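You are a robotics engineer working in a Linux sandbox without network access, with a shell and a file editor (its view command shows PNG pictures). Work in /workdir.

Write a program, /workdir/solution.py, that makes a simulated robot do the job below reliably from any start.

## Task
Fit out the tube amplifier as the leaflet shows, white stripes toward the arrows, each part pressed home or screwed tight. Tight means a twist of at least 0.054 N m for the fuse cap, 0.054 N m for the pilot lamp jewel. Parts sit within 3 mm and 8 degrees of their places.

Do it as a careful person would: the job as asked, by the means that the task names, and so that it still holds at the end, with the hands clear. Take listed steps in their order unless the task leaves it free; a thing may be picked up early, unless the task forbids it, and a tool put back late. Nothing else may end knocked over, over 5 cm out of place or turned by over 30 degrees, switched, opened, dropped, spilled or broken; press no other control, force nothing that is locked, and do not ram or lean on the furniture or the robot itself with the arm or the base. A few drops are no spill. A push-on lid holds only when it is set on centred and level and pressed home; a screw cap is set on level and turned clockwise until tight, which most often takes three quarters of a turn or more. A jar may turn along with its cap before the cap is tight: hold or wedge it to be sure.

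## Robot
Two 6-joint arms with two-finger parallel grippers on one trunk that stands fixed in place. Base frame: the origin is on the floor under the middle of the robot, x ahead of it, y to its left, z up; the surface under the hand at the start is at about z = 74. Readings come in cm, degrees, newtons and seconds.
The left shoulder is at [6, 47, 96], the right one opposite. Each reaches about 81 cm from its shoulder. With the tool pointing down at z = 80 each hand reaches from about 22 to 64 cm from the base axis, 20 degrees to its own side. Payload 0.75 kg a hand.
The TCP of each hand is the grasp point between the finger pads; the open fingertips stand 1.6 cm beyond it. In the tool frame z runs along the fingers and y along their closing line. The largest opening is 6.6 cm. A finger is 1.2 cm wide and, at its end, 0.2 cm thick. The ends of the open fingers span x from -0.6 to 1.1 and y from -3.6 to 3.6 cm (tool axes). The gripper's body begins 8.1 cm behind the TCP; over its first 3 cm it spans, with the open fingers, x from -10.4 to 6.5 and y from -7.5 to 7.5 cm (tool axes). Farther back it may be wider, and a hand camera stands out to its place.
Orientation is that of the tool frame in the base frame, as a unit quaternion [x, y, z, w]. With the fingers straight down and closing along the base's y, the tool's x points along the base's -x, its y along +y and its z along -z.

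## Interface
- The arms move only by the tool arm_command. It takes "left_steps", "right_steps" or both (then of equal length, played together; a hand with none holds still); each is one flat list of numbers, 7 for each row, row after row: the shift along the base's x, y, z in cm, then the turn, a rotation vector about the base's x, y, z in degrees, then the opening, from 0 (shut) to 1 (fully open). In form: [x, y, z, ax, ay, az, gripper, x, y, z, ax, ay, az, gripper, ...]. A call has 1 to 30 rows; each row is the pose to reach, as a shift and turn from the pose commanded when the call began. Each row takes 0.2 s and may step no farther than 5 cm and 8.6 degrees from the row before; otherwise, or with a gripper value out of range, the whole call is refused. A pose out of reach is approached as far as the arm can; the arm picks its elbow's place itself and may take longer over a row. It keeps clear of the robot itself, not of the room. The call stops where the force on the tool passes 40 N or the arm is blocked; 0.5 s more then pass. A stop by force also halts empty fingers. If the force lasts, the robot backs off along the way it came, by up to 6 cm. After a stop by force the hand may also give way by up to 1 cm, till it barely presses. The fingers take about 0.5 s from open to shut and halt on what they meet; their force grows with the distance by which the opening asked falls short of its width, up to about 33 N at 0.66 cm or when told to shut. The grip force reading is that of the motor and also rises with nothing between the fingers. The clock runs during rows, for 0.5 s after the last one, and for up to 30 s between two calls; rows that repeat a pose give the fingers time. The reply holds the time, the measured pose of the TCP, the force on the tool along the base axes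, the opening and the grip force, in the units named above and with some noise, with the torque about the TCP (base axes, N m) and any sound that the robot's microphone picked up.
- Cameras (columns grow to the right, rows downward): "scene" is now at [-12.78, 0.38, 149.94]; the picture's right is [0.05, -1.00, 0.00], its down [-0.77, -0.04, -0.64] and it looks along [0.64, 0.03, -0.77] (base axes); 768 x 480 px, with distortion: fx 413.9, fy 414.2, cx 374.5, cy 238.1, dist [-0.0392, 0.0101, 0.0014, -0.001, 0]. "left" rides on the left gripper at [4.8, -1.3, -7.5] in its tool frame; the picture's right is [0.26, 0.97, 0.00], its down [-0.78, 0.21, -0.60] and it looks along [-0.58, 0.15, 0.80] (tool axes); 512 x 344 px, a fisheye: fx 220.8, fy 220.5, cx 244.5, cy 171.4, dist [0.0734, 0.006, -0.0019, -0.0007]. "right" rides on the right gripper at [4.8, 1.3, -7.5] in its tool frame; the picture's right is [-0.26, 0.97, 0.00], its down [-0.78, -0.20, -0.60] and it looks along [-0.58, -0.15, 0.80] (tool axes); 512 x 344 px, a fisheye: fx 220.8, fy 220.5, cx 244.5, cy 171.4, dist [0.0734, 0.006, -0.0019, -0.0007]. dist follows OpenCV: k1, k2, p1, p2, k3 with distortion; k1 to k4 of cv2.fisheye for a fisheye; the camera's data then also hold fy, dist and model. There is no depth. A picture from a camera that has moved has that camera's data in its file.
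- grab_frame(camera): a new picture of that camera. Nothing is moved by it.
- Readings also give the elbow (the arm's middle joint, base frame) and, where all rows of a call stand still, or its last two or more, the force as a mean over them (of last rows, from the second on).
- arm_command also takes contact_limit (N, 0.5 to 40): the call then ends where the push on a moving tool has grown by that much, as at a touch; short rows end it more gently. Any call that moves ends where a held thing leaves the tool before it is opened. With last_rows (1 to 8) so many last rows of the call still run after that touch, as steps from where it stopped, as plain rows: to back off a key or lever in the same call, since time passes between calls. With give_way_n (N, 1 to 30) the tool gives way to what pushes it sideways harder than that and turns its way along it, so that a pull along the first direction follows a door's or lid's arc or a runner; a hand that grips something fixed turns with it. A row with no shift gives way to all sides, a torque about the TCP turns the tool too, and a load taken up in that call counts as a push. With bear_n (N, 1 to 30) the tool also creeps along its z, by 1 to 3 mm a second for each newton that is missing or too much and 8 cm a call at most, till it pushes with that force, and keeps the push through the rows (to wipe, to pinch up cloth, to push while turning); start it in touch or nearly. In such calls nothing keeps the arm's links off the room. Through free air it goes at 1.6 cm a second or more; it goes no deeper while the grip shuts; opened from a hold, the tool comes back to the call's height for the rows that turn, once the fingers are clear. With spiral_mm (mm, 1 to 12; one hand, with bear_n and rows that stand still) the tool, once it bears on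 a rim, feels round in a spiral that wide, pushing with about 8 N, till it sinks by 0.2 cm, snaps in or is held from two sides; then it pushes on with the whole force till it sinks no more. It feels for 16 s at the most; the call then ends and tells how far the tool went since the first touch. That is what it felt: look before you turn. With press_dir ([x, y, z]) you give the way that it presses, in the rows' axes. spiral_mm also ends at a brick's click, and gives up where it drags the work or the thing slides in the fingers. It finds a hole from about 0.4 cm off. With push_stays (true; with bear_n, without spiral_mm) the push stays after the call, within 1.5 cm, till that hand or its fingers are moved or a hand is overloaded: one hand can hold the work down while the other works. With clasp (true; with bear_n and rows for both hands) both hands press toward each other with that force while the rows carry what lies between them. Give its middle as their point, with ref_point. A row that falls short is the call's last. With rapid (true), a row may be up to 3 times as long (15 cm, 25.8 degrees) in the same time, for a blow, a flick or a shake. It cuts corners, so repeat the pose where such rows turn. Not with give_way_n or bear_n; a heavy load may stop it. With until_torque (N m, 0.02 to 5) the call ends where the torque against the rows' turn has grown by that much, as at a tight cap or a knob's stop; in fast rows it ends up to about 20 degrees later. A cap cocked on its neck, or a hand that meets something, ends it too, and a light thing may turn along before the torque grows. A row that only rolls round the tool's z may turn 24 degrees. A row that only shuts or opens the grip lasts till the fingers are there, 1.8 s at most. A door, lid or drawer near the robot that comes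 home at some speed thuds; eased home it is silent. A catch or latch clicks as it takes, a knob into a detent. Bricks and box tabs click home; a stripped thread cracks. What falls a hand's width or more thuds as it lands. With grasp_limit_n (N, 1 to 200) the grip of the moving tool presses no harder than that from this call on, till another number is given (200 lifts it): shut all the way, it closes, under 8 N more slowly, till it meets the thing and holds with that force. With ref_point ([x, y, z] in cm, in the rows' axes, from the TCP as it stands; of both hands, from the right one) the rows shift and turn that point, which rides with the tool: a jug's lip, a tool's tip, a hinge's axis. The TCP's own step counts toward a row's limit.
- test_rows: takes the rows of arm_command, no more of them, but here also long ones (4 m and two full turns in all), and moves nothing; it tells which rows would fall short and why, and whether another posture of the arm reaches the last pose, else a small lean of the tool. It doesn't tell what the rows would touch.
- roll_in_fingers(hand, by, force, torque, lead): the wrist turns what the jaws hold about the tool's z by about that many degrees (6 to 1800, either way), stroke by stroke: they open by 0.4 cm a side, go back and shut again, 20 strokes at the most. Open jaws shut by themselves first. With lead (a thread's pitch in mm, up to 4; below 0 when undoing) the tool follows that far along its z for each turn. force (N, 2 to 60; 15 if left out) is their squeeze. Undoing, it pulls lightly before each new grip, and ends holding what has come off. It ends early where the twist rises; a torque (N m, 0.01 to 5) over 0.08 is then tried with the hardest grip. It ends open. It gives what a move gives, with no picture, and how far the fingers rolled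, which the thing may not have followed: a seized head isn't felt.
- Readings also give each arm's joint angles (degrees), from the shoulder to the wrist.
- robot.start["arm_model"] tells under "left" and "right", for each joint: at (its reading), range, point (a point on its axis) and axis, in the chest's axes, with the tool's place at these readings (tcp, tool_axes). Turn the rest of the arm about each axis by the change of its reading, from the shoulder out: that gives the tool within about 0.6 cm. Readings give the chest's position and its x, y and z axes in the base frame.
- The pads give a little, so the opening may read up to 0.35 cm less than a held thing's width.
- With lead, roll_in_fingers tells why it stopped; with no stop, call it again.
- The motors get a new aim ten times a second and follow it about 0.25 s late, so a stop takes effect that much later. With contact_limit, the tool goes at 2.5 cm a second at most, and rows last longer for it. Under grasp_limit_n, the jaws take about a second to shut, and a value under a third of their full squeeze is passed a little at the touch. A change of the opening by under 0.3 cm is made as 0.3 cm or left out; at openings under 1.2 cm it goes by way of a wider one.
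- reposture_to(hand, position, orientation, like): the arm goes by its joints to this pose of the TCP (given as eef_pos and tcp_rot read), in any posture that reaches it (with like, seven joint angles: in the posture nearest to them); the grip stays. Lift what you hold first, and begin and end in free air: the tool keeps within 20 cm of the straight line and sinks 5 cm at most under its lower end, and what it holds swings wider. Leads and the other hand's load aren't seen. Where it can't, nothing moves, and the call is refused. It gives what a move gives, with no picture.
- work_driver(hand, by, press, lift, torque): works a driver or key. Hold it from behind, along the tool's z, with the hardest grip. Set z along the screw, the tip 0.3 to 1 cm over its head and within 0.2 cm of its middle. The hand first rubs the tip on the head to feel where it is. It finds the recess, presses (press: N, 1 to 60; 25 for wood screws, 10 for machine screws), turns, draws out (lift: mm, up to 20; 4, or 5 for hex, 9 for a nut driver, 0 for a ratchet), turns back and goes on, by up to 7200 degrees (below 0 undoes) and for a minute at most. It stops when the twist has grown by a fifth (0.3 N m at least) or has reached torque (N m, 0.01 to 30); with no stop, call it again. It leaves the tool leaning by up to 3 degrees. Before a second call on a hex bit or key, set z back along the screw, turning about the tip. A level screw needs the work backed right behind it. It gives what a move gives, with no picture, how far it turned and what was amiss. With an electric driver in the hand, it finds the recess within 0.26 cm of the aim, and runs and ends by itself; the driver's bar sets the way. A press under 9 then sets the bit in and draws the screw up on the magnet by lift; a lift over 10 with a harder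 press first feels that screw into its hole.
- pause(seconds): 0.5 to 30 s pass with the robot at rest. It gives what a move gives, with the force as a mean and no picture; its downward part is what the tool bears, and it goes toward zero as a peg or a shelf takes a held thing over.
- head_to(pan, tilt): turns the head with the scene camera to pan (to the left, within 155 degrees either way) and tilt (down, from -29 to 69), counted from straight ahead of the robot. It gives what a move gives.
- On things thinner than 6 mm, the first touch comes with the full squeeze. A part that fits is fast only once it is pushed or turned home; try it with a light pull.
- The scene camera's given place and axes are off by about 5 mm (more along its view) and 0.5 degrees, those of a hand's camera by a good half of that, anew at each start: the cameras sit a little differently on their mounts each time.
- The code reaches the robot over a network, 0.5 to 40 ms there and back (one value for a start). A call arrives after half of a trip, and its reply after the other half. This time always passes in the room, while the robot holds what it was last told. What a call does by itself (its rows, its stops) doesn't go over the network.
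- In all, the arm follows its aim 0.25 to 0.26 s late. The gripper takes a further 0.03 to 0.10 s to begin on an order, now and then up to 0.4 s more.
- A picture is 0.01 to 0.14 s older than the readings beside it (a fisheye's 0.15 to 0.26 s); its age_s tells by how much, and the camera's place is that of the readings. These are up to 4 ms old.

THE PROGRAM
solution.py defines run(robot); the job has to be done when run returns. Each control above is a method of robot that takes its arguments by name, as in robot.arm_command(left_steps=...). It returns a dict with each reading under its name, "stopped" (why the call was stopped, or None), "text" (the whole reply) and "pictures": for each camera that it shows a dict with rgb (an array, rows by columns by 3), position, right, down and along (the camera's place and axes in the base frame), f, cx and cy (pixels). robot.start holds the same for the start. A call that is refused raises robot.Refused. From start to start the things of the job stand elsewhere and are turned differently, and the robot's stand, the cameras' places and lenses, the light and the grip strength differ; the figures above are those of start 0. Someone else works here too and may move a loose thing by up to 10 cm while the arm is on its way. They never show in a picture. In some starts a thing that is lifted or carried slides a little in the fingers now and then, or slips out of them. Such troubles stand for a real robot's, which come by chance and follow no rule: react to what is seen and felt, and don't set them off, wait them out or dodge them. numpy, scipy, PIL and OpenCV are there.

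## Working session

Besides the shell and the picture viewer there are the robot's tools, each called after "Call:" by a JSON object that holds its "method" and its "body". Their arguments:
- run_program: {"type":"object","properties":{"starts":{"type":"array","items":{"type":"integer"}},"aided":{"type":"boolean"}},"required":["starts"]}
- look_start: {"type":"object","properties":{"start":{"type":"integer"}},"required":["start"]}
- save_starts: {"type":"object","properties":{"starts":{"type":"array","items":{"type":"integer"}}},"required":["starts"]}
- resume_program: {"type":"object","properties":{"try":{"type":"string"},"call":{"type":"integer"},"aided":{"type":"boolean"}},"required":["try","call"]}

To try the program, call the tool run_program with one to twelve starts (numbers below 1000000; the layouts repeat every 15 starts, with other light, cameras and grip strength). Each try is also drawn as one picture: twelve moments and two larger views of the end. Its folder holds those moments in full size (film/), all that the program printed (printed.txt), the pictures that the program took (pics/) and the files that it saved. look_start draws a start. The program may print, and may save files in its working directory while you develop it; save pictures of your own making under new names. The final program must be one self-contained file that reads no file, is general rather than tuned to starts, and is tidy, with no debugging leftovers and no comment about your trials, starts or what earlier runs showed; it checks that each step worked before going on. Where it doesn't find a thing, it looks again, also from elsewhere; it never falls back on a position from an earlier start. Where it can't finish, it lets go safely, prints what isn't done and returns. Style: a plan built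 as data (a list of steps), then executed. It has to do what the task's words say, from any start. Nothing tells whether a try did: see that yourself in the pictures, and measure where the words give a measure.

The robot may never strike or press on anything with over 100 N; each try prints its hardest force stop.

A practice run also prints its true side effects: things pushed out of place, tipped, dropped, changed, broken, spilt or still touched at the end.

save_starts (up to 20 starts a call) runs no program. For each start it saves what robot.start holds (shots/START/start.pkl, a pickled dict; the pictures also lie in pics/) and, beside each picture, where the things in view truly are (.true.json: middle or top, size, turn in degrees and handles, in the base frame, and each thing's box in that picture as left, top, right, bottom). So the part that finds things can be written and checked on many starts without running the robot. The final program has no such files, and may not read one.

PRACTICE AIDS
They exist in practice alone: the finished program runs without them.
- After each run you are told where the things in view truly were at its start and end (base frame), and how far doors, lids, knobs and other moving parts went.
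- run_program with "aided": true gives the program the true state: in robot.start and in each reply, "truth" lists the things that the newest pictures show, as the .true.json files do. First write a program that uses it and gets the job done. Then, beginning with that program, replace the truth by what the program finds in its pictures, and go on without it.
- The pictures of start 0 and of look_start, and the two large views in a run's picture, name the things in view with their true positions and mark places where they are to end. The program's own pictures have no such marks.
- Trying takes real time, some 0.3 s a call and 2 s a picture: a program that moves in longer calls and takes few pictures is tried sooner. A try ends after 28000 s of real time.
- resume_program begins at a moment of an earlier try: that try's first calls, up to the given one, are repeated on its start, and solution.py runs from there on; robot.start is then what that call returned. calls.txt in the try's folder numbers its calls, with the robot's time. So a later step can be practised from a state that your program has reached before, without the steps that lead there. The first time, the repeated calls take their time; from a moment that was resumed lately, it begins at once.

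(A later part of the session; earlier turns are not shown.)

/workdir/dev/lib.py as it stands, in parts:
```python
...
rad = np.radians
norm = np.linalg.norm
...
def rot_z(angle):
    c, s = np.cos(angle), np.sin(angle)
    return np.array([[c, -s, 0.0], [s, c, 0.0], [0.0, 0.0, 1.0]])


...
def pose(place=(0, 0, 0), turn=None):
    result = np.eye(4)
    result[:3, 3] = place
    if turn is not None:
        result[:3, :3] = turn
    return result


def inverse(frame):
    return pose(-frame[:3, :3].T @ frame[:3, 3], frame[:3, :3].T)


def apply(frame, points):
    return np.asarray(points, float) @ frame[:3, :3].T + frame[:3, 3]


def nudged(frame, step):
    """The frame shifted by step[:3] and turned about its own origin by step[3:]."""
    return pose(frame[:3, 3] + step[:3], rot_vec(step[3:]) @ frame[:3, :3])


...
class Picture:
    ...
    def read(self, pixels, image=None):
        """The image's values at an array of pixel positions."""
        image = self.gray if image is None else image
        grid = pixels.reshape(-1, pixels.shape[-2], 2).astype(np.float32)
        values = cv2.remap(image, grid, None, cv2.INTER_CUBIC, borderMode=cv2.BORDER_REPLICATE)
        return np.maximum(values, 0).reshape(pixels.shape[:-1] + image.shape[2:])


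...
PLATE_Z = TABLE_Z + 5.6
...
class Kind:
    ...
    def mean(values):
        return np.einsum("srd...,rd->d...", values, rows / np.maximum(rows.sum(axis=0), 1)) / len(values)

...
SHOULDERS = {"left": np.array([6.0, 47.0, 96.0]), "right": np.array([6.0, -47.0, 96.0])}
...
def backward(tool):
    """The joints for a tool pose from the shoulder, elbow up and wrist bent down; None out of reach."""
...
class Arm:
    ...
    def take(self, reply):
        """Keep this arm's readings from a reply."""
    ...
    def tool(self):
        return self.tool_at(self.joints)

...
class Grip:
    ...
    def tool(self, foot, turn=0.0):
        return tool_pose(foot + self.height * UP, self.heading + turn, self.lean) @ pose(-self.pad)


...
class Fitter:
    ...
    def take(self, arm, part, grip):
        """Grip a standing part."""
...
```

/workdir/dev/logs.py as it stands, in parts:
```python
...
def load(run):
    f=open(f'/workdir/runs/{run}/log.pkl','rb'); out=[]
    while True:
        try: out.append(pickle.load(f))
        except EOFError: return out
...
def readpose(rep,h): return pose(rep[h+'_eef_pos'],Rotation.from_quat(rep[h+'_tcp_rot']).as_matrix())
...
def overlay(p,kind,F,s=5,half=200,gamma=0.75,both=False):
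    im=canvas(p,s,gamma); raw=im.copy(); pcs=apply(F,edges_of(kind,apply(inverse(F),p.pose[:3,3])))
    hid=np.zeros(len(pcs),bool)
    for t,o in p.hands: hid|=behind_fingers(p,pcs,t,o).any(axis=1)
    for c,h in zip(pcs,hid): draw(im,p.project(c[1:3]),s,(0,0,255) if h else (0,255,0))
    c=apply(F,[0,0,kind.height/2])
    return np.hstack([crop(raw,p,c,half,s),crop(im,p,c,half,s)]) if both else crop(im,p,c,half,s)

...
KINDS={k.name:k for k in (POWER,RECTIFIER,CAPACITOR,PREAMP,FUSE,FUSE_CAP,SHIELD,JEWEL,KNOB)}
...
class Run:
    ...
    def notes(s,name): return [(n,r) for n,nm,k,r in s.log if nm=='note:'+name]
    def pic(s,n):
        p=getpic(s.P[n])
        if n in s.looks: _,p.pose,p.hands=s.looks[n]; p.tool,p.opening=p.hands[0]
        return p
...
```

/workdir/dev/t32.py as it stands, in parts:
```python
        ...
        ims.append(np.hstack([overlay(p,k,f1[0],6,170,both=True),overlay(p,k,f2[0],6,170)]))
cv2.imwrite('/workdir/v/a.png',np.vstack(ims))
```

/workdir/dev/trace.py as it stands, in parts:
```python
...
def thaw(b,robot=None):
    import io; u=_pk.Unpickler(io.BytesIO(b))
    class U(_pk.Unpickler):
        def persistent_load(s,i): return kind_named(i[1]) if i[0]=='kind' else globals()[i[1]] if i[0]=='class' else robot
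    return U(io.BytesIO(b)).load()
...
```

```bash
cd /workdir && cat > dev/t34.py <<'E'
from logs import *
import base64
exec(open('/workdir/dev/trace.py').read().split('F=None')[0])
R=Run(sys.argv[1]); side=sys.argv[2]; n0,n1=int(sys.argv[3]),int(sys.argv[4]); name=sys.argv[5]
F=thaw([r for n,r in R.notes('snap') if n<=n1][-1][1]); a=F.arms[side=='right']; C=F.bench.chassis
tc=[t for n,r in R.replies.items() for t in r.get('truth',[]) if 'chassis' in t['name']][0]
TC=pose([*tc['centre'][:2],PLATE_Z],rot_z(rad(tc['yaw'])))
for n,nm,kw,r in R.log:
    if nm=='arm_command' and side+'_steps' in kw and n0<=n<=n1:
        a.take(r); st=np.array(kw[side+'_steps']).reshape(-1,7)
        ts=[t for t in r.get('truth',[]) if name in t['name']]
        ts.sort(key=lambda t:norm(np.array(t['centre'])-a.tool[:3,3]))
        s=''
        if ts:
            t=ts[0]; l=apply(inverse(TC),t['centre'])+[0,0.2,0]; w=apply(C,l)
            s='chassis %s z %s intool %s yaw %s tilt %s'%(l[:2],t['foot_top_z'],apply(inverse(a.tool),w),t['yaw'],t['tilt'])
        L=inverse(C)@a.tool
        print(n,len(st),st[-1][:3],'tcp',L[:3,3],'o %.2f'%a.opening,s,'F',np.array(r[side+'_wrist_force']).round(0),r['stopped'] or '')
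E
cd dev; grep -A30 "===== fuse (" ../runs/027_start60/printed.txt | cut -c1-200 | head -26; python3 t34.py 027_start60 right 292 345 "glass fuse"
```

```text
[291] ===== fuse (5.8, -4.4)
[291] choose right [ 63.41 -20.36  74.4 ] cost 0.5 h 2.9 lean 24 head 24 turn 0  
[293]  locate 1 True 0.50 [ 63.18 -20.57] TRUE d [-0.02  0.29  0.  ] yaw 2 tilt 0
[296]  locate 1 True 0.38 [ 63.05 -20.64] TRUE d [-0.08  0.42  0.  ] yaw 2 tilt 0
[296]  locate 2 True 0.30 [ 63.04 -20.59] TRUE d [-0.04  0.43  0.  ] yaw 2 tilt 0
[299]  lower h -0.10 off [ 0.06 -0.01] rot [-0.  -0.2 -0.1] F [0.6, 1.0, 3.9]
[300]  took opening 0.46 of 0.58 pad off [ 0.01 -0.05 -0.13]
[304]  view None fits 0.30 0.66 moved [0.29 0.13 0.33] marks 26 [-0.02 -0.02  0.  ] at [ 5.75 -4.12  4.99] yaw 89.3 tilt [ 0.2 -0.9] TRUE d [-0.12  0.12 -0.29] yaw 2 tilt 1
[306]  view None fits 0.52 0.71 moved [0.58 0.22 0.14] marks 31 [-0.03  0.   -0.03] at [ 5.75 -4.19  3.12] yaw 88.8 tilt [ 3.6 -7.8] TRUE d [-0.03 -0.11 -0.22] yaw 2 tilt 1
[316]  lower h 1.02 off [0.01 0.05] rot [ 0.2 -0.6  0.2] F [-11.2, -14.9, 8.4]
[318]  view 1.6 fits 0.50 0.72 moved [0.99 0.36 0.08] marks 36 [-0.03  0.04 -0.01] at [ 5.67 -4.    1.63] yaw 89.3 tilt [ 1.6 -4.3] TRUE d [-0.05 -0.4  -0.23] yaw 5 tilt 12
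[325]  lower h 1.71 off [ 0.12 -0.03] rot [-0.4  0.3 -0.4] F [0.6, 1.3, 7.6]
[327]  view 2.3 fits 0.60 0.61 moved [ 1.1   0.37 -0.08] marks 36 [-0.05 -0.04  0.11] at [ 5.77 -4.12  2.2 ] yaw 89.1 tilt [ 0.  -0.1] TRUE d [ 0.06 -0.39  0.  ] yaw 7 tilt 20
[337]  lower h 1.30 off [-0.13  0.07] rot [1.1 0.3 0.3] F [15.3, 22.3, 1.2]
[339]  view 2.01 fits 0.31 0.49 moved [0.69 0.25 0.18] marks 41 [-0.01  0.    0.01] at [ 5.88 -5.03  2.01] yaw 89.6 tilt [1.1 0.3] TRUE d [-0.07 -0.08 -0.31] yaw 8 tilt 24
[347]  lower h 1.32 off [0.25 0.1 ] rot [-0.2 -0.4  0. ] F [13.6, 17.9, 12.3]
[349]  view 1.94 fits 0.53 0.54 moved [0.7  0.24 0.17] marks 32 [0.   0.02 0.01] at [ 5.67 -4.06  1.93] yaw 89.1 tilt [-0.3 -0.2] TRUE d [-0.14 -0.04 -0.33] yaw 8 tilt 23
[359]  lower h 1.77 off [0.13 0.06] rot [ 0.4 -0.2 -0.3] F [18.1, 24.7, 1.7]
[361]  view 2.38 fits 0.32 0.48 moved [0.65 0.18 0.22] marks 35 [-0.02  0.02  0.02] at [ 5.81 -4.32  2.38] yaw 89.1 tilt [-0.2  1.5] TRUE d [-0.18 -0.08 -0.28] yaw 10 tilt 28
[371]  lower h 1.67 off [0.14 0.03] rot [ 0.2 -0.6  0.3] F [-13.5, -21.1, 3.1]
[373]  view 2.29 fits 0.37 0.37 moved [0.56 0.31 0.29] marks 31 [-0.01 -0.   -0.01] at [ 5.46 -4.34  2.3 ] yaw 89.7 tilt [ 0.7 -1. ] TRUE d [ 0.06 -0.16 -0.2 ] yaw 12 tilt 36
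[386]  lower h 0.08 off [0.53 0.01] rot [-0.1  0.6 -0.2] F [11.0, 12.2, 12.3]
[389]  END fit 0.15 [ 0.03 -0.    0.26] tilt 0.8 marks 30 
[389] ===== preamp tube (0.0, -4.4)
[394]  locate 1 True 0.66 [59.8  42.01] TRUE d [0.04 0.02 0.  ] yaw -30 tilt 0
[394]   stripe -29 turn -118 sure 4.1
292 25 [ 20.77 -17.44 -13.42] tcp [29.47 15.6   1.25] o 1.76  F [-1.  0.  4.] 
294 3 [-0.14 -0.24 -0.38] tcp [29.79 15.4   0.65] o 1.76 chassis [29.68 16.08] z [74.4, 77.6] intool [ 1.07 -0.16  4.16] yaw -87.0 tilt 0 F [-11.  -5.   3.] 
295 6 [-0.08  0.02 -1.23] tcp [29.73 15.43 -0.27] o 1.76 chassis [29.68 16.08] z [74.4, 77.6] intool [ 0.8  -0.22  3.29] yaw -87.0 tilt 0 F [4. 2. 3.] 
297 3 [-0.1  -0.05 -0.44] tcp [29.86 15.19 -0.98] o 1.76 chassis [29.68 16.08] z [74.4, 77.6] intool [ 0.21 -0.19  2.75] yaw -87.0 tilt 0 F [-13.  -5.   3.] 
298 3 [ 0.16  0.07 -0.32] tcp [29.74 15.46 -1.02] o 1.76 chassis [29.68 16.08] z [74.4, 77.6] intool [ 0.52 -0.19  2.59] yaw -87.0 tilt 0 F [3. 0. 4.] 
299 3 [-0.08 -0.04 -0.32] tcp [29.77 15.38 -1.41] o 1.76 chassis [29.68 16.08] z [74.4, 77.6] intool [ 0.28 -0.19  2.27] yaw -87.0 tilt 0 F [1. 1. 4.] 
300 4 [0. 0. 0.] tcp [29.83 15.34 -1.45] o 0.46 chassis [29.68 16.08] z [74.4, 77.6] intool [ 0.2  -0.17  2.27] yaw -88.0 tilt 2 F [-16.  -8.   5.] 
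301 9 [0.68 0.34 6.37] tcp [29.87 15.3   1.55] o 0.46 chassis [29.68 15.98] z [77.4, 80.6] intool [ 0.23 -0.1   2.25] yaw -87.0 tilt 1 F [-0. -0. -7.] 
302 30 [-21.04  23.41   3.37] tcp [ 5.94 -4.56  8.45] o 0.46 chassis [ 5.63 -3.7 ] z [84.3, 87.5] intool [ 0.04 -0.06  2.34] yaw -87.0 tilt 1 F [3. 4. 5.] 
303 1 [0. 0. 0.] tcp [ 5.95 -4.57  8.41] o 0.46 chassis [ 5.63 -3.8 ] z [84.3, 87.5] intool [ 0.1  -0.01  2.27] yaw -87.0 tilt 1 F [2. 2. 6.] 
305 8 [-0.28 -0.11 -1.64] tcp [ 6.02 -4.9   6.7 ] o 0.46 chassis [ 5.73 -4.1 ] z [82.5, 85.8] intool [ 0.09 -0.05  2.36] yaw -87.0 tilt 1 F [-1. -1.  4.] 
307 3 [-0.01  0.12 -0.33] tcp [ 6.03 -5.07  5.98] o 0.46 chassis [ 5.72 -4.5 ] z [81.7, 85.0] intool [0.09 0.01 2.28] yaw -87.0 tilt 5 F [-11. -18.   0.] 
308 3 [0.18 0.08 0.4 ] tcp [ 5.93 -4.86  6.32] o 0.46 chassis [ 5.72 -4.3 ] z [82.0, 85.3] intool [ 0.07 -0.03  2.3 ] yaw -87.0 tilt 7 F [-15. -21.  -0.] 
309 3 [0.18 0.02 0.09] tcp [ 5.97 -4.76  6.41] o 0.46 chassis [ 5.72 -4.2 ] z [82.1, 85.4] intool [ 0.04 -0.03  2.3 ] yaw -86.0 tilt 8 F [-16. -22.  -2.] 
310 3 [ 0.07  0.06 -0.01] tcp [ 5.9  -4.66  6.39] o 0.46 chassis [ 5.63 -4.1 ] z [82.1, 85.4] intool [0.03 0.02 2.38] yaw -86.0 tilt 8 F [-15. -22.  -1.] 
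311 3 [ 0.16  0.27 -0.27] tcp [ 5.68 -4.56  6.05] o 0.46 chassis [ 5.43 -4.  ] z [81.8, 85.1] intool [ 0.03 -0.01  2.34] yaw -87.0 tilt 8 F [-15. -21.   1.] 
312 3 [-0.19 -0.31 -0.39] tcp [ 5.76 -4.53  6.07] o 0.46 chassis [ 5.53 -4.  ] z [81.8, 85.1] intool [ 0.06 -0.01  2.35] yaw -87.0 tilt 8 F [-11. -16.   1.] 
313 3 [-0.08 -0.12 -0.35] tcp [ 5.93 -4.66  5.56] o 0.46 chassis [ 5.73 -4.1 ] z [81.3, 84.6] intool [ 0.02 -0.03  2.34] yaw -86.0 tilt 10 F [-10. -14.   1.] 
314 3 [ 0.09  0.16 -0.31] tcp [ 5.86 -4.68  5.3 ] o 0.46 chassis [ 5.72 -4.2 ] z [81.0, 84.3] intool [ 0.1  -0.07  2.26] yaw -86.0 tilt 10 F [-2. -3.  5.] 
315 3 [ 0.    0.01 -0.35] tcp [ 5.82 -4.64  5.28] o 0.49 chassis [ 5.62 -4.2 ] z [81.0, 84.3] intool [ 0.11 -0.    2.23] yaw -84.0 tilt 12 F [-16. -24.   4.] 
316 3 [-0.    0.01 -0.35] tcp [ 5.81 -4.63  5.27] o 0.49 chassis [ 5.62 -4.2 ] z [81.0, 84.3] intool [ 0.12 -0.    2.22] yaw -84.0 tilt 12 F [-11. -15.   8.] 
317 3 [-0.04  0.19  2.16] tcp [ 5.82 -4.65  5.27] o 0.49 chassis [ 5.62 -4.2 ] z [81.0, 84.3] intool [ 0.13 -0.01  2.32] yaw -84.0 tilt 12 F [14. 21.  4.] 
319 6 [0.07 0.18 2.97] tcp [ 5.72 -4.69  6.81] o 0.49 chassis [ 5.52 -4.2 ] z [82.5, 85.8] intool [ 0.07 -0.03  2.28] yaw -84.0 tilt 11 F [10. 15. -3.] 
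320 6 [-0.23 -0.42 -2.48] tcp [ 5.88 -4.8   6.97] o 0.49 chassis [ 5.72 -4.5 ] z [82.6, 86.0] intool [0.1  0.01 2.29] yaw -84.0 tilt 16 F [-17. -25.  -2.] 
321 3 [ 0.03  0.05 -0.46] tcp [ 5.87 -4.77  6.53] o 0.49 chassis [ 5.72 -4.5 ] z [82.2, 85.5] intool [0.11 0.02 2.25] yaw -84.0 tilt 16 F [ -9. -12.   1.] 
322 3 [ 0.19  0.29 -0.29] tcp [ 5.64 -4.6   6.23] o 0.49 chassis [ 5.52 -4.3 ] z [81.9, 85.2] intool [ 0.11 -0.03  2.25] yaw -84.0 tilt 15 F [-17. -24.  -1.] 
323 3 [-0.19 -0.28 -0.37] tcp [ 5.74 -4.7   6.06] o 0.49 chassis [ 5.62 -4.4 ] z [81.7, 85.0] intool [ 0.1  -0.03  2.28] yaw -84.0 tilt 16 F [-16. -23.  -1.] 
324 3 [-0.03 -0.05 -0.37] tcp [ 5.69 -4.6   6.02] o 0.49 chassis [ 5.62 -4.3 ] z [81.7, 85.0] intool [ 0.13 -0.08  2.23] yaw -83.0 tilt 19 F [-0. -0.  6.] 
325 3 [-0.11 -0.16 -0.35] tcp [ 5.85 -4.63  6.  ] o 0.49 chassis [ 5.72 -4.4 ] z [81.7, 85.0] intool [0.16 0.02 2.31] yaw -83.0 tilt 19 F [1. 1. 8.] 
326 3 [0.25 0.32 2.09] tcp [ 5.89 -4.6   6.08] o 0.49 chassis [ 5.82 -4.3 ] z [81.8, 85.1] intool [ 0.13 -0.06  2.3 ] yaw -82.0 tilt 20 F [ -6. -10.  -4.] 
328 5 [0.13 0.14 2.38] tcp [ 5.94 -4.63  6.71] o 0.49 chassis [ 5.82 -4.4 ] z [82.4, 85.7] intool [0.17 0.01 2.32] yaw -82.0 tilt 20 F [ 2.  2. -7.] 
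329 6 [-0.57 -0.19 -0.01] tcp [ 5.95 -4.89  7.16] o 0.49 chassis [ 5.82 -4.6 ] z [82.9, 86.1] intool [ 0.11 -0.01  2.28] yaw -82.0 tilt 20 F [19. 26. -2.] 
330 3 [ 0.21  0.32 -0.35] tcp [ 5.59 -4.81  7.1 ] o 0.49 chassis [ 5.42 -4.6 ] z [82.8, 86.1] intool [0.17 0.03 2.21] yaw -82.0 tilt 20 F [18. 26. -0.] 
331 3 [ 0.16 -0.48 -0.54] tcp [ 6.04 -4.84  6.36] o 0.49 chassis [ 5.92 -4.6 ] z [82.1, 85.3] intool [ 0.15 -0.    2.27] yaw -82.0 tilt 21 F [12. 18. -3.] 
332 3 [-0.03  0.06  0.3 ] tcp [ 6.09 -4.86  6.69] o 0.49 chassis [ 6.02 -4.61] z [82.4, 85.7] intool [ 0.15 -0.06  2.3 ] yaw -82.0 tilt 21 F [ 5.  9. -4.] 
333 3 [0.   0.12 0.02] tcp [ 5.99 -4.79  6.73] o 0.49 chassis [ 5.92 -4.5 ] z [82.4, 85.7] intool [ 0.13 -0.07  2.24] yaw -82.0 tilt 20 F [ 8. 14. -2.] 
334 3 [-0.06  0.04 -0.35] tcp [ 5.82 -4.82  6.65] o 0.49 chassis [ 5.62 -4.6 ] z [82.4, 85.6] intool [0.14 0.05 2.26] yaw -82.0 tilt 20 F [17. 25.  0.] 
335 3 [-0.03 -0.14 -0.35] tcp [ 5.97 -4.94  5.98] o 0.49 chassis [ 5.82 -4.7 ] z [81.7, 85.0] intool [0.12 0.01 2.19] yaw -82.0 tilt 21 F [19. 27. -0.] 
336 3 [ 0.09  0.   -0.34] tcp [ 5.96 -5.01  5.88] o 0.49 chassis [ 5.81 -4.8 ] z [81.6, 84.9] intool [0.17 0.01 2.28] yaw -82.0 tilt 21 F [16. 25. -1.] 
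337 3 [ 0.    0.01 -0.35] tcp [ 5.92 -4.98  5.79] o 0.49 chassis [ 5.81 -4.8 ] z [81.5, 84.8] intool [ 0.22 -0.02  2.29] yaw -81.0 tilt 23 F [15. 22.  1.] 
338 2 [-0.23  0.04 -0.64] tcp [ 5.9  -5.04  5.54] o 0.49 chassis [ 5.81 -4.9 ] z [81.3, 84.5] intool [ 0.25 -0.02  2.23] yaw -81.0 tilt 24 F [14. 20.  2.] 
340 6 [0.05 0.21 2.44] tcp [ 5.93 -5.07  6.56] o 0.49 chassis [ 5.81 -4.9 ] z [82.3, 85.5] intool [ 0.21 -0.    2.26] yaw -81.0 tilt 24 F [-2. -1. -7.] 
341 6 [ 0.56 -0.28 -2.61] tcp [ 5.83 -4.43  6.79] o 0.49 chassis [ 5.82 -4.2 ] z [82.6, 85.8] intool [ 0.19 -0.09  2.19] yaw -81.0 tilt 24 F [-17. -24.  -1.] 
342 3 [ 0.09  0.13 -0.44] tcp [ 5.69 -4.3   6.4 ] o 0.49 chassis [ 5.63 -4.1 ] z [82.1, 85.4] intool [ 0.2  -0.03  2.2 ] yaw -81.0 tilt 24 F [-17. -24.  -2.] 
343 3 [-0.03 -0.04 -0.32] tcp [ 5.79 -4.16  6.34] o 0.49 chassis [ 5.73 -4.  ] z [82.1, 85.3] intool [0.25 0.   2.23] yaw -82.0 tilt 24 F [-3. -6.  4.] 
344 3 [-0.31  0.17 -0.32] tcp [ 5.77 -4.32  5.92] o 0.49 chassis [ 5.73 -4.1 ] z [81.7, 84.9] intool [ 0.18 -0.03  2.22] yaw -82.0 tilt 25 F [-16. -24.  -1.] 
345 3 [ 0.01  0.11 -0.35] tcp [ 5.62 -4.08  5.47] o 0.49 chassis [ 5.53 -3.9 ] z [81.2, 84.5] intool [0.22 0.02 2.27] yaw -82.0 tilt 23 F [14. 19.  9.] 
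```

```bash
cd /workdir/dev; python3 t34.py 027_start69 right 233 275 "capac" | cut -c1-190; python3 - <<'E'
from logs import *
for s in (60,61,62,63,64,65,69,70):
    R=Run('027_start%d'%s)
    print(s,[(n,t['centre'],t['tilt']) for n,r in R.replies.items() for t in r.get('truth',[]) if 'glass fuse' in t['name']][-1])
E
```

```text
233 9 [-0.18  0.04 -3.09] tcp [14.54  0.9  10.65] o 3.38 chassis [14.59  0.82] z [81.8, 90.7] intool [1.24 0.01 3.75] yaw -95.0 tilt 1 F [-5. -3.  2.] 
234 3 [0.14 0.07 0.05] tcp [14.41  1.04 10.58] o 3.38 chassis [14.48  1.01] z [81.7, 90.6] intool [ 1.26 -0.02  3.78] yaw -95.0 tilt 0 F [4. 2. 3.] 
236 3 [-0.01 -0.01 -0.12] tcp [14.46  0.94 10.44] o 3.38 chassis [14.49  0.91] z [81.6, 90.5] intool [1.22 0.01 3.85] yaw -95.0 tilt 1 F [-13.  -7.  -2.] 
237 3 [0.06 0.03 0.02] tcp [14.47  0.96 10.28] o 3.38 chassis [14.49  0.91] z [81.4, 90.4] intool [1.22 0.03 3.79] yaw -95.0 tilt 1 F [-18. -11.  -4.] 
238 3 [0.15 0.08 2.75] tcp [14.38  1.06 10.89] o 3.38 chassis [14.38  1.  ] z [82.0, 91.0] intool [1.27 0.05 3.79] yaw -95.0 tilt 0 F [15.  8. -2.] 
239 3 [-0.1  -0.06 -0.19] tcp [14.43  1.01 10.84] o 3.38 chassis [14.48  1.01] z [82.0, 90.9] intool [ 1.24 -0.01  3.74] yaw -95.0 tilt 0 F [15.  9. -2.] 
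240 3 [-0.06 -0.04 -0.35] tcp [14.41  1.01 10.78] o 3.38 chassis [14.48  1.01] z [81.9, 90.8] intool [ 1.27 -0.03  3.77] yaw -95.0 tilt 0 F [19. 11.  0.] 
241 3 [-0.08 -0.05 -0.35] tcp [14.5   0.9  10.34] o 3.38 chassis [14.49  0.91] z [81.5, 90.4] intool [1.18 0.02 3.76] yaw -95.0 tilt 0 F [13.  7. -2.] 
242 3 [ 0.02  0.   -0.35] tcp [14.46  0.98 10.26] o 3.38 chassis [14.48  1.01] z [81.4, 90.4] intool [ 1.23 -0.01  3.77] yaw -95.0 tilt 1 F [18. 11. -0.] 
243 3 [-0.07 -0.04 -0.35] tcp [14.51  0.85  9.87] o 3.38 chassis [14.49  0.81] z [81.0, 90.0] intool [1.26 0.05 3.77] yaw -95.0 tilt 0 F [19. 10. -0.] 
244 3 [ 0.02 -0.   -0.35] tcp [14.48  0.81  9.67] o 3.38 chassis [14.49  0.81] z [80.8, 89.8] intool [1.26 0.01 3.77] yaw -94.0 tilt 1 F [19. 10.  1.] 
245 3 [-0.01 -0.01 -0.35] tcp [14.51  0.88  9.52] o 3.38 chassis [14.49  0.91] z [80.6, 89.6] intool [1.25 0.03 3.82] yaw -95.0 tilt 1 F [19. 10.  2.] 
246 3 [-0.01 -0.02 -0.34] tcp [14.5   0.91  9.47] o 3.38 chassis [14.49  0.91] z [80.6, 89.5] intool [1.29 0.03 3.75] yaw -95.0 tilt 1 F [16.  9.  5.] 
247 3 [-0.02 -0.02 -0.34] tcp [14.53  0.87  9.38] o 3.38 chassis [14.49  0.91] z [80.5, 89.5] intool [1.28 0.03 3.77] yaw -95.0 tilt 1 F [6. 4. 2.] 
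248 2 [0.11 0.02 0.18] tcp [14.53  0.87  9.38] o 3.38 chassis [14.49  0.91] z [80.5, 89.5] intool [1.28 0.03 3.77] yaw -95.0 tilt 1 F [6. 3. 0.] 
250 6 [0.13 0.03 2.93] tcp [14.54  0.86 10.67] o 3.38 chassis [14.49  0.91] z [81.8, 90.7] intool [1.25 0.05 3.77] yaw -95.0 tilt 1 F [-2. -1. -8.] 
251 5 [ 0.05 -0.03 -2.35] tcp [14.59  0.98 10.72] o 3.38 chassis [14.59  0.92] z [81.8, 90.8] intool [1.31 0.04 3.8 ] yaw -95.0 tilt 1 F [-19. -10.  -3.] 
252 3 [ 0.21  0.39 -0.13] tcp [14.28  1.22 10.65] o 3.38 chassis [14.27  1.2 ] z [81.8, 90.7] intool [1.29 0.04 3.74] yaw -95.0 tilt 0 F [-9. -4.  0.] 
253 3 [-0.24 -0.12 -0.1 ] tcp [14.32  1.09 10.58] o 3.38 chassis [14.37  1.1 ] z [81.7, 90.7] intool [ 1.3  -0.05  3.76] yaw -95.0 tilt 0 F [-8. -5. -0.] 
254 3 [-0.08 -0.04 -0.03] tcp [14.35  0.93 10.56] o 3.38 chassis [14.39  0.81] z [81.7, 90.6] intool [1.33 0.04 3.73] yaw -95.0 tilt 1 F [-17. -10.  -3.] 
255 3 [ 0.22 -0.25  0.02] tcp [14.49  1.18 10.58] o 3.38 chassis [14.47  1.11] z [81.7, 90.7] intool [1.29 0.05 3.77] yaw -95.0 tilt 1 F [-1.  0.  2.] 
256 3 [-0.13  0.2  -0.17] tcp [14.46  1.15 10.56] o 3.38 chassis [14.47  1.11] z [81.7, 90.6] intool [1.28 0.02 3.75] yaw -95.0 tilt 1 F [-7. -4.  0.] 
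257 3 [-0.07  0.09 -0.14] tcp [14.36  1.08 10.42] o 3.38 chassis [14.38  1.  ] z [81.6, 90.5] intool [1.32 0.03 3.8 ] yaw -95.0 tilt 1 F [-9. -5.  0.] 
258 3 [-0.02 -0.01 -0.32] tcp [14.32  1.    9.92] o 3.38 chassis [14.39  0.91] z [81.0, 90.1] intool [ 1.33 -0.    3.79] yaw -95.0 tilt 2 F [-10.  -5.   0.] 
259 3 [ 0.24 -0.2  -0.35] tcp [14.32  1.19  9.79] o 3.38 chassis [14.37  1.1 ] z [80.9, 90.0] intool [1.32 0.02 3.77] yaw -95.0 tilt 2 F [-6. -3.  2.] 
260 3 [-0.03 -0.02 -0.35] tcp [14.32  1.2   9.79] o 3.38 chassis [14.37  1.1 ] z [80.9, 90.0] intool [1.33 0.01 3.76] yaw -95.0 tilt 2 F [-10.  -4.   4.] 
261 3 [-0.03 -0.02 -0.36] tcp [14.3  1.3  9.8] o 3.38 chassis [14.37  1.1 ] z [80.8, 90.0] intool [1.44 0.06 3.74] yaw -95.0 tilt 3 F [5. 3. 9.] 
262 3 [0.18 0.18 1.81] tcp [14.29  1.29  9.69] o 3.38 chassis [14.37  1.1 ] z [80.7, 89.9] intool [1.44 0.04 3.73] yaw -95.0 tilt 3 F [10.  6. -0.] 
264 6 [0.14 0.07 2.27] tcp [14.24  1.27 10.68] o 3.38 chassis [14.37  1.1 ] z [81.7, 90.9] intool [ 1.46 -0.    3.71] yaw -95.0 tilt 3 F [12.  8. -3.] 
265 5 [-0.36 -0.29 -0.11] tcp [14.45  1.09 10.8 ] o 3.38 chassis [14.48  1.01] z [81.9, 90.9] intool [1.42 0.03 3.73] yaw -95.0 tilt 1 F [22. 11. -1.] 
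266 3 [-0.09 -0.05 -3.12] tcp [14.42  1.1  10.11] o 3.38 chassis [14.48  1.01] z [81.2, 90.2] intool [1.44 0.01 3.74] yaw -95.0 tilt 2 F [0. 1. 4.] 
267 3 [ 0.07  0.03 -0.35] tcp [14.43  1.1   9.79] o 3.38 chassis [14.48  1.01] z [80.9, 89.9] intool [1.41 0.01 3.73] yaw -96.0 tilt 1 F [-2. -1.  4.] 
268 3 [ 0.1   0.05 -0.35] tcp [14.44  1.14  9.63] o 3.38 chassis [14.48  1.01] z [80.7, 89.8] intool [1.45 0.04 3.76] yaw -96.0 tilt 2 F [-12.  -5.   5.] 
269 3 [ 0.08  0.04 -0.35] tcp [14.31  1.26  9.49] o 3.38 chassis [14.37  1.1 ] z [80.5, 89.7] intool [1.5  0.05 3.7 ] yaw -96.0 tilt 3 F [-7. -4.  6.] 
270 3 [ 0.02  0.01 -0.35] tcp [14.26  1.39  9.39] o 3.38 chassis [14.36  1.2 ] z [80.4, 89.6] intool [1.57 0.02 3.67] yaw -96.0 tilt 4 F [-6. -2.  8.] 
271 3 [-0.04 -0.02 -0.37] tcp [14.25  1.4   9.24] o 3.38 chassis [14.36  1.2 ] z [80.2, 89.5] intool [1.56 0.01 3.62] yaw -96.0 tilt 4 F [ 1.  1. 10.] 
272 3 [-0.04 -0.02 -0.38] tcp [14.17  1.46  9.15] o 3.38 chassis [14.27  1.2 ] z [80.1, 89.4] intool [1.61 0.08 3.61] yaw -96.0 tilt 5 F [-15.  -7.   7.] 
273 3 [-0.12 -0.06 -0.34] tcp [14.18  1.46  9.07] o 3.38 chassis [14.27  1.2 ] z [80.1, 89.4] intool [1.61 0.09 3.63] yaw -96.0 tilt 5 F [-14.  -7.   8.] 
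274 3 [0.45 0.36 2.71] tcp [14.18  1.46  9.07] o 3.38 chassis [14.27  1.2 ] z [80.1, 89.4] intool [1.6  0.09 3.64] yaw -96.0 tilt 5 F [3. 3. 1.] 
60 (998, [45.9, 1.7, 79.9], 90)
61 (645, [50.6, -4.5, 81.2], 0)
62 (979, [54.7, 4.0, 79.9], 90)
63 (491, [47.2, -7.4, 81.2], 0)
64 (564, [45.3, -8.7, 81.2], 0)
65 (569, [46.5, -6.5, 81.2], 0)
69 (785, [52.6, -8.4, 81.2], 0)
70 (704, [54.1, -8.8, 81.2], 0)
```

```bash
cd /workdir && cat > dev/t35.py <<'E'
from logs import *
rows=[]
for s in sys.argv[2:]:
    R=Run(s); ims=[]
    L=[(n,r) for n,r in R.notes('locate') if r[0]==sys.argv[1]][:2]
    for n,(kn,W,ok,sc) in L:
        p=R.pic(n); im=overlay(p,KINDS[kn],W,5,130,both=True); cv2.putText(im,'%s %.2f'%(s[-2:],sc),(5,15),0,.5,(0,255,255)); ims.append(im)
    rows.append(np.hstack(ims))
cv2.imwrite('/workdir/v/a.png',np.vstack(rows))
E
cd dev; python3 t35.py fuse 027_start60 027_start62 027_start63 027_start69
```

```text
(no output)
```

View /workdir/v/a.png

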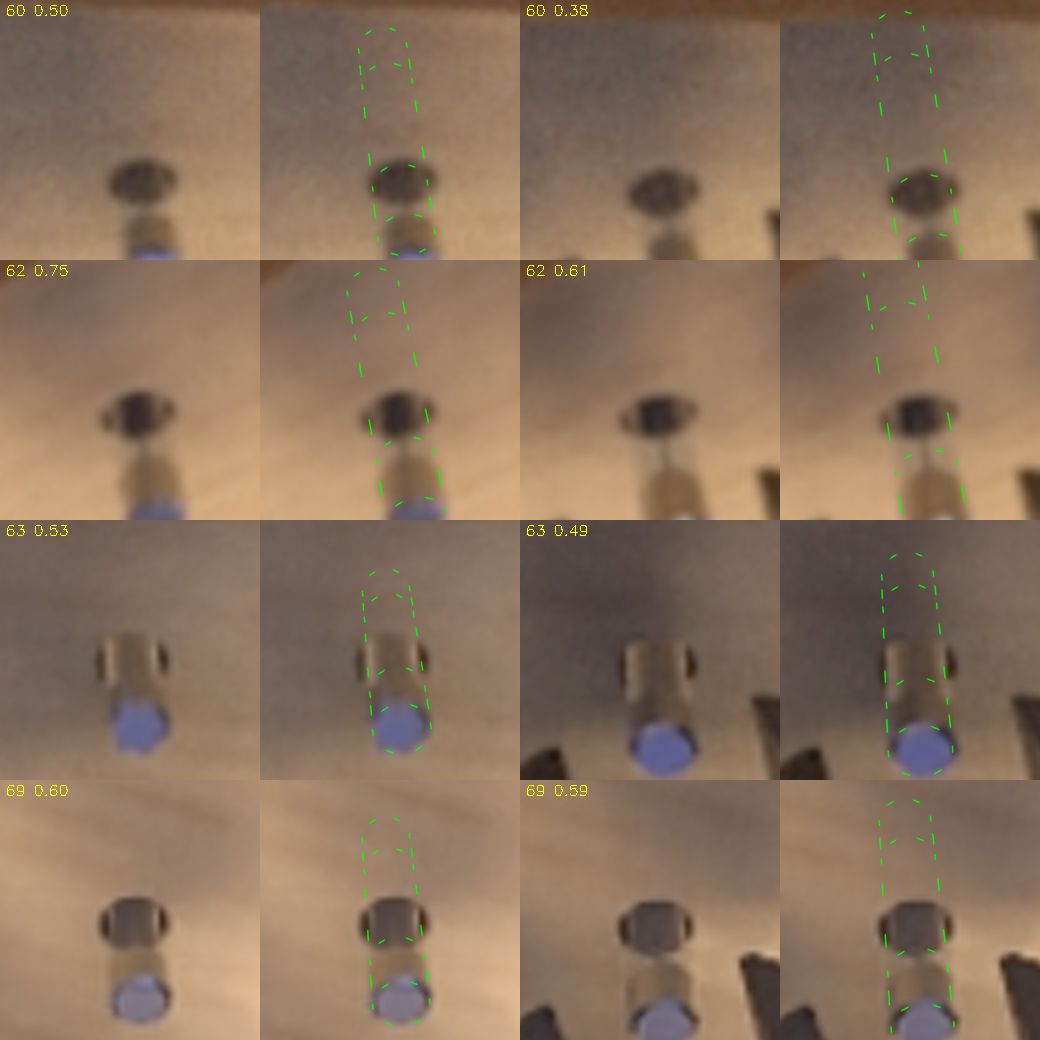

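```bash
cd /workdir && cat src/20_chassis.py
```

```text
# ---------------------------------------------------------------- the chassis
# Its frame lies in the middle of the top plate: x to the right, y to the back, z up.

TABLE_Z = 74.0
PLATE_Z = TABLE_Z + 5.6
CHASSIS_HALF = (18.0, 11.5)
OCTALS = [(-14.5 + 5.8 * i, 1.0, 1.57) for i in range(6)] + [(12.2, -4.4, 1.57)]
NOVALS = [(x, -4.4, 1.0) for x in (-11.6, -5.8, 0.0)]
FUSE_HOLDER = (5.8, -4.4, 2.1)
SHAFTS = [(x, -8.8, 1.4) for x in (2.5, 8.5, 14.5)]
LAMP = (-15.0, -9.0, 1.1)
MARKS = ([("octal", place) for place in OCTALS] + [("noval", place) for place in NOVALS]
         + [("arrow", (x, y - 2.225, 0)) for x, y, _ in OCTALS]
         + [("arrow", (x, y - 2.03, 0)) for x, y, _ in NOVALS]
         + [("dot", (x + 1.9 * np.sin(a), y + 1.9 * np.cos(a), 0))
            for x, y, _ in SHAFTS for a in rad(27 * np.arange(-5, 6))])
MARK_SCALE = 20


def mark_pattern(kind):
    """How a mark looks from above, at MARK_SCALE pixels a cm."""
    half = round(MARK_SCALE * {"octal": 1.15, "noval": 0.85, "arrow": 0.5, "dot": 0.35}[kind])
    size = 2 * half + 1
    line = (np.arange(4 * size) - (4 * size - 1) / 2) / (4 * MARK_SCALE)
    x, y = np.meshgrid(line, line)

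    def holes(circle, radius, degrees):
        return np.any([np.hypot(x - circle * np.cos(a), y - circle * np.sin(a)) < radius
                       for a in rad(degrees)], axis=0)

    if kind == "octal":
        shade = np.where(np.hypot(x, y) < 1.55, 1.0, 0.4)
        shade[holes(0.87, 0.17, 22.5 + 45 * np.arange(8)) | (np.hypot(x, y) < 0.43)] = 0
        shade[(abs(x) < 0.13) & (y < 0) & (y > -0.55)] = 0
    elif kind == "noval":
        shade = np.where(np.hypot(x, y) < 1.15, 1.0, 0.5)
        shade[holes(0.6, 0.09, 36 * np.arange(1, 10) - 90)] = 0
    elif kind == "arrow":
        shade = (y > -0.3) & (abs(x) < 0.7 * (0.3 - y))
    else:
        shade = np.hypot(x, y) < 0.11
    return cv2.resize(shade.astype(np.float32), (size, size), interpolation=cv2.INTER_AREA)


PATTERNS = {kind: mark_pattern(kind) for kind in ("octal", "noval", "arrow", "dot")}


def match_mark(picture, camera, kind, place, window):
    """How well a mark fits round its place, for a camera posed in the chassis frame; None if unseen."""
    pixels = picture.project(np.array(place) + np.array([[0, 0, 0], [0.1, 0, 0], [0, 0.1, 0]]), camera)
    sharpness = np.linalg.svd(10 * (pixels[1:] - pixels[0]))[1]
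    if not picture.inside(pixels[0], 4) or sharpness[1] < (6.0 if kind in ("dot", "noval") else 2.0):
        return None
    pattern = cv2.GaussianBlur(PATTERNS[kind], (0, 0), 0.8 * MARK_SCALE / np.sqrt(sharpness.prod()),
                               borderType=cv2.BORDER_REPLICATE)
    half = len(pattern) // 2 + round(window * MARK_SCALE)
    line = np.arange(-half, half + 1) / MARK_SCALE
    x, y = np.meshgrid(line, line)
    patch = picture.read(picture.project(np.stack([x, y, 0 * x], -1) + place, camera))
    return cv2.matchTemplate(patch, pattern, cv2.TM_CCOEFF_NORMED)


def slide_onto_marks(picture, camera, window):
    """The camera pose shifted level so that the large marks fit best."""
    votes = np.zeros((2 * round(window * MARK_SCALE) + 1,) * 2, np.float32)
    for kind, place in MARKS:
        scores = match_mark(picture, camera, kind, place, window) if kind in ("octal", "arrow") else None
        if scores is not None:
            slack = np.ones((1 + 2 * round(1.6 * window),) * 2)
            votes += cv2.dilate(np.clip(scores - 0.6, 0, 1), slack) * (2 if kind == "octal" else 1)
    shift, _ = summit(cv2.GaussianBlur(votes, (0, 0), 3))
    return camera if shift is None else nudged(camera, np.r_[-shift / MARK_SCALE, 0, 0, 0, 0])


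@dataclass
class Fix:
    """A camera's pose in the chassis frame, as the marks in one picture give it."""
    camera: np.ndarray
    information: np.ndarray
    marks: int


def fix_on_chassis(picture, guess, spread, turn_spread, search=0.0, others=()):
    """Locate a camera by the marks on the chassis, from a guess that is good to about the spreads."""
    camera = slide_onto_marks(picture, guess, search) if search else guess
    guess = camera
    hidden = hidden_by(picture, apply(picture.pose @ inverse(guess), [place for _, place in MARKS]), others)
    prior = np.r_[[1 / spread] * 3, [1 / turn_spread] * 3]
    for window in (0.9, 0.5, 0.3, 0.25) if turn_spread > rad(1) else (0.4, 0.25):
        places, pixels, large = [], [], 0
        for kind, place in itertools.compress(MARKS, ~hidden):
            if kind in ("noval", "dot") and window > 0.4:
                continue
            scores = match_mark(picture, camera, kind, place, window)
            shift, score = (None, 0) if scores is None else summit(scores)
            if score > (0.8 if kind == "dot" else 0.77):
                places.append(place)
                pixels.append(picture.project(place + np.r_[shift / MARK_SCALE, 0], camera))
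                large += kind != "dot"
        if len(places) < 4 or large < 2:
            return None

        def misfit(step):
            seen = picture.project(places, nudged(guess, step)) - pixels
            return np.r_[seen.ravel() / 0.25, step * prior]

        fit = least_squares(misfit, difference(camera, guess), loss="soft_l1", x_scale=1 / prior)
        camera = nudged(guess, fit.x)
    good = norm(fit.fun[:-6].reshape(-1, 2), axis=1) < 3
    if good.sum() < max(4, 0.6 * len(good)):
        return None
    return Fix(camera, fit.jac.T @ fit.jac, int(good.sum()))


def plan_view(picture, height, corner, size, step):
    """The picture as it lies on a level plane; rows run along x, columns along y."""
    x, y = np.meshgrid(*[corner[i] + step * np.arange(round(size[i] / step)) for i in (0, 1)], indexing="ij")
    return picture.read(picture.project(np.stack([x, y, height + 0 * x], -1)), picture.rgb)


def find_chassis(picture):
    """The chassis pose, from the pattern of its white sockets in the scene picture; None if unseen."""
    corner, step = np.array([20.0, -45.0]), 0.25
    light = np.log(plan_view(picture, PLATE_Z + 1.3, corner, (70, 90), step).min(axis=2) + 15)
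    blobs = np.clip(cv2.GaussianBlur(light, (0, 0), 0.8 / step) - cv2.GaussianBlur(light, (0, 0), 2 / step), -1, 0.3)
    frame, score = best_placing([(blobs, place) for place in OCTALS + NOVALS], corner, step, rad(np.arange(0, 360, 2)))
    if score < 0.12:
        return None
    frame = raised(frame, PLATE_Z)
    fix = fix_on_chassis(picture, inverse(frame) @ picture.pose, 0.7, rad(1.1))
    if fix is None:
        return None
    found = picture.pose @ inverse(fix.camera)
    return pose([*picture.point_at(picture.project(found[:3, 3]), PLATE_Z)[:2], PLATE_Z], rot_z(yaw_of(found)))


def best_placing(members, corner, step, yaws):
    """The level pose at which a pattern of places, each with its own score map, has the best mean score."""
    best = (None, -np.inf)
    for yaw in yaws:
        total = 0
        for scores, place in members:
            rows, columns = rot_z(yaw)[:2, :2] @ place[:2] / step
            total = total + cv2.warpAffine(scores, np.array([[1, 0, -columns], [0, 1, -rows]]), scores.shape[::-1])
        peak = np.unravel_index(np.argmax(total), total.shape)
        if total[peak] / len(members) > best[1]:
            best = pose([*(corner + step * np.array(peak)), 0], rot_z(yaw)), total[peak] / len(members)
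    return best
```

```bash
cd /workdir && cat > dev/t36.py <<'E'
from logs import *
import collections
exec(open('/workdir/dev/trace.py').read().split('F=None')[0])
# reconstruct aims from the commands; joint response in small steps
D=[]
for d in sorted(glob.glob('/workdir/runs/027_start*')):
    L=load(os.path.basename(d)); cmd={}; q={}
    for n,nm,kw,r in L:
        if nm=='reposture_to':
            cmd[kw['hand']]=pose(kw['position'],Rotation.from_quat(kw['orientation']).as_matrix()); s=kw['hand']; q[s]=backward(pose(-SHOULDERS[s])@readpose(r,s))
        if nm=='arm_command':
            s='left' if 'left_steps' in kw else 'right'; st=np.array(kw[s+'_steps']).reshape(-1,7)
            new=nudged(cmd[s],np.r_[st[-1,:3],rad(st[-1,3:6])]); a0,a1=[backward(pose(-SHOULDERS[s])@c) for c in (cmd[s],new)]; cmd[s]=new
            q1=backward(pose(-SHOULDERS[s])@readpose(r,s))
            if a0 is not None and a1 is not None and q1 is not None and q[s] is not None and len(st)==3 and abs(st[0]-st[-1]).max()<1e-6: D.append(np.degrees([a1-a0,q1-q[s],q1]))
            q[s]=q1
D=np.array(D); print(len(D)); still=abs(D[:,0])<2e-3
for j in range(6):
    x=D[still[:,j]&~still.all(1),1,j]; print(j,len(x),'creep rms %.3f'%np.sqrt(np.mean(x**2)),'pct',np.percentile(abs(x),[50,75,90,97]).round(3))
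m=(~still[:,1])&still[:,[0,2,3,4,5]].all(1)&(D[:,0,1]>0)&(D[:,0,1]<0.6); print('shoulder only',m.sum()); print(D[m,1].mean(0),D[m,1].std(0),D[m,0,1].mean(),np.percentile(D[m,1,1]/D[m,0,1],[5,25,50,75,95]))
for j in range(6):
    for lo,hi in((0.01,0.08),(0.08,0.16),(0.16,0.3),(0.3,0.6)):
        m=(abs(D[:,0,j])>lo)&(abs(D[:,0,j])<hi); y=D[m,1,j]*np.sign(D[m,0,j]); print(j,lo,hi,m.sum(),'cmd %.2f'%abs(D[m,0,j]).mean(),'moved pct',np.percentile(y,[5,25,50,75,95]).round(2))
E
cd dev; python3 t36.py
```

```text
2595
0 1943 creep rms 0.047 pct [0.03 0.04 0.07 0.12]
1 715 creep rms 0.143 pct [0.07 0.13 0.23 0.36]
2 2172 creep rms 0.212 pct [0.09 0.18 0.33 0.56]
3 2066 creep rms 0.165 pct [0.08 0.16 0.26 0.4 ]
4 623 creep rms 0.291 pct [0.14 0.3  0.49 0.71]
5 1502 creep rms 0.184 pct [0.09 0.18 0.31 0.47]
shoulder only 156
[-0.    0.14  0.02  0.   -0.07 -0.  ] [0.04 0.2  0.2  0.18 0.26 0.18] 0.22830245944520128 [-0.29  0.09  0.32  0.74  1.71]
0 0.01 0.08 213 cmd 0.05 moved pct [-0.04  0.    0.05  0.1   0.18]
0 0.08 0.16 186 cmd 0.12 moved pct [-0.03  0.04  0.09  0.14  0.24]
0 0.16 0.3 138 cmd 0.23 moved pct [-0.01  0.04  0.11  0.18  0.32]
0 0.3 0.6 95 cmd 0.38 moved pct [-0.02  0.07  0.18  0.25  0.4 ]
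1 0.01 0.08 7 cmd 0.06 moved pct [-0.1  -0.04 -0.01  0.06  0.2 ]
1 0.08 0.16 140 cmd 0.12 moved pct [-0.04  0.01  0.04  0.08  0.36]
1 0.16 0.3 259 cmd 0.24 moved pct [-0.04  0.03  0.13  0.28  0.48]
1 0.3 0.6 1177 cmd 0.41 moved pct [0.02 0.2  0.35 0.51 0.73]
2 0.01 0.08 1 cmd 0.08 moved pct [-0. -0. -0. -0. -0.]
2 0.08 0.16 2 cmd 0.11 moved pct [-0.05 -0.04 -0.04 -0.03 -0.03]
2 0.16 0.3 32 cmd 0.25 moved pct [-0.28  0.08  0.29  0.43  0.78]
2 0.3 0.6 95 cmd 0.43 moved pct [-0.09  0.08  0.24  0.54  0.91]
3 0.01 0.08 10 cmd 0.04 moved pct [-0.2  -0.05 -0.01 -0.    0.09]
3 0.08 0.16 72 cmd 0.14 moved pct [-0.19 -0.05  0.06  0.23  0.63]
3 0.16 0.3 192 cmd 0.22 moved pct [-0.11  0.02  0.15  0.33  0.6 ]
3 0.3 0.6 162 cmd 0.41 moved pct [-0.08  0.17  0.39  0.61  1.1 ]
4 0.01 0.08 7 cmd 0.05 moved pct [-0.28 -0.2  -0.11  0.07  0.29]
4 0.08 0.16 65 cmd 0.14 moved pct [-0.14  0.    0.07  0.2   0.38]
4 0.16 0.3 623 cmd 0.23 moved pct [-0.11  0.04  0.22  0.4   0.66]
4 0.3 0.6 723 cmd 0.43 moved pct [-0.06  0.21  0.39  0.57  0.9 ]
5 0.01 0.08 14 cmd 0.05 moved pct [-0.    0.    0.04  0.09  0.38]
5 0.08 0.16 49 cmd 0.13 moved pct [-0.2  -0.02  0.04  0.17  0.55]
5 0.16 0.3 379 cmd 0.22 moved pct [-0.13  0.04  0.19  0.4   0.73]
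5 0.3 0.6 415 cmd 0.43 moved pct [-0.05  0.17  0.38  0.62  1.  ]
```

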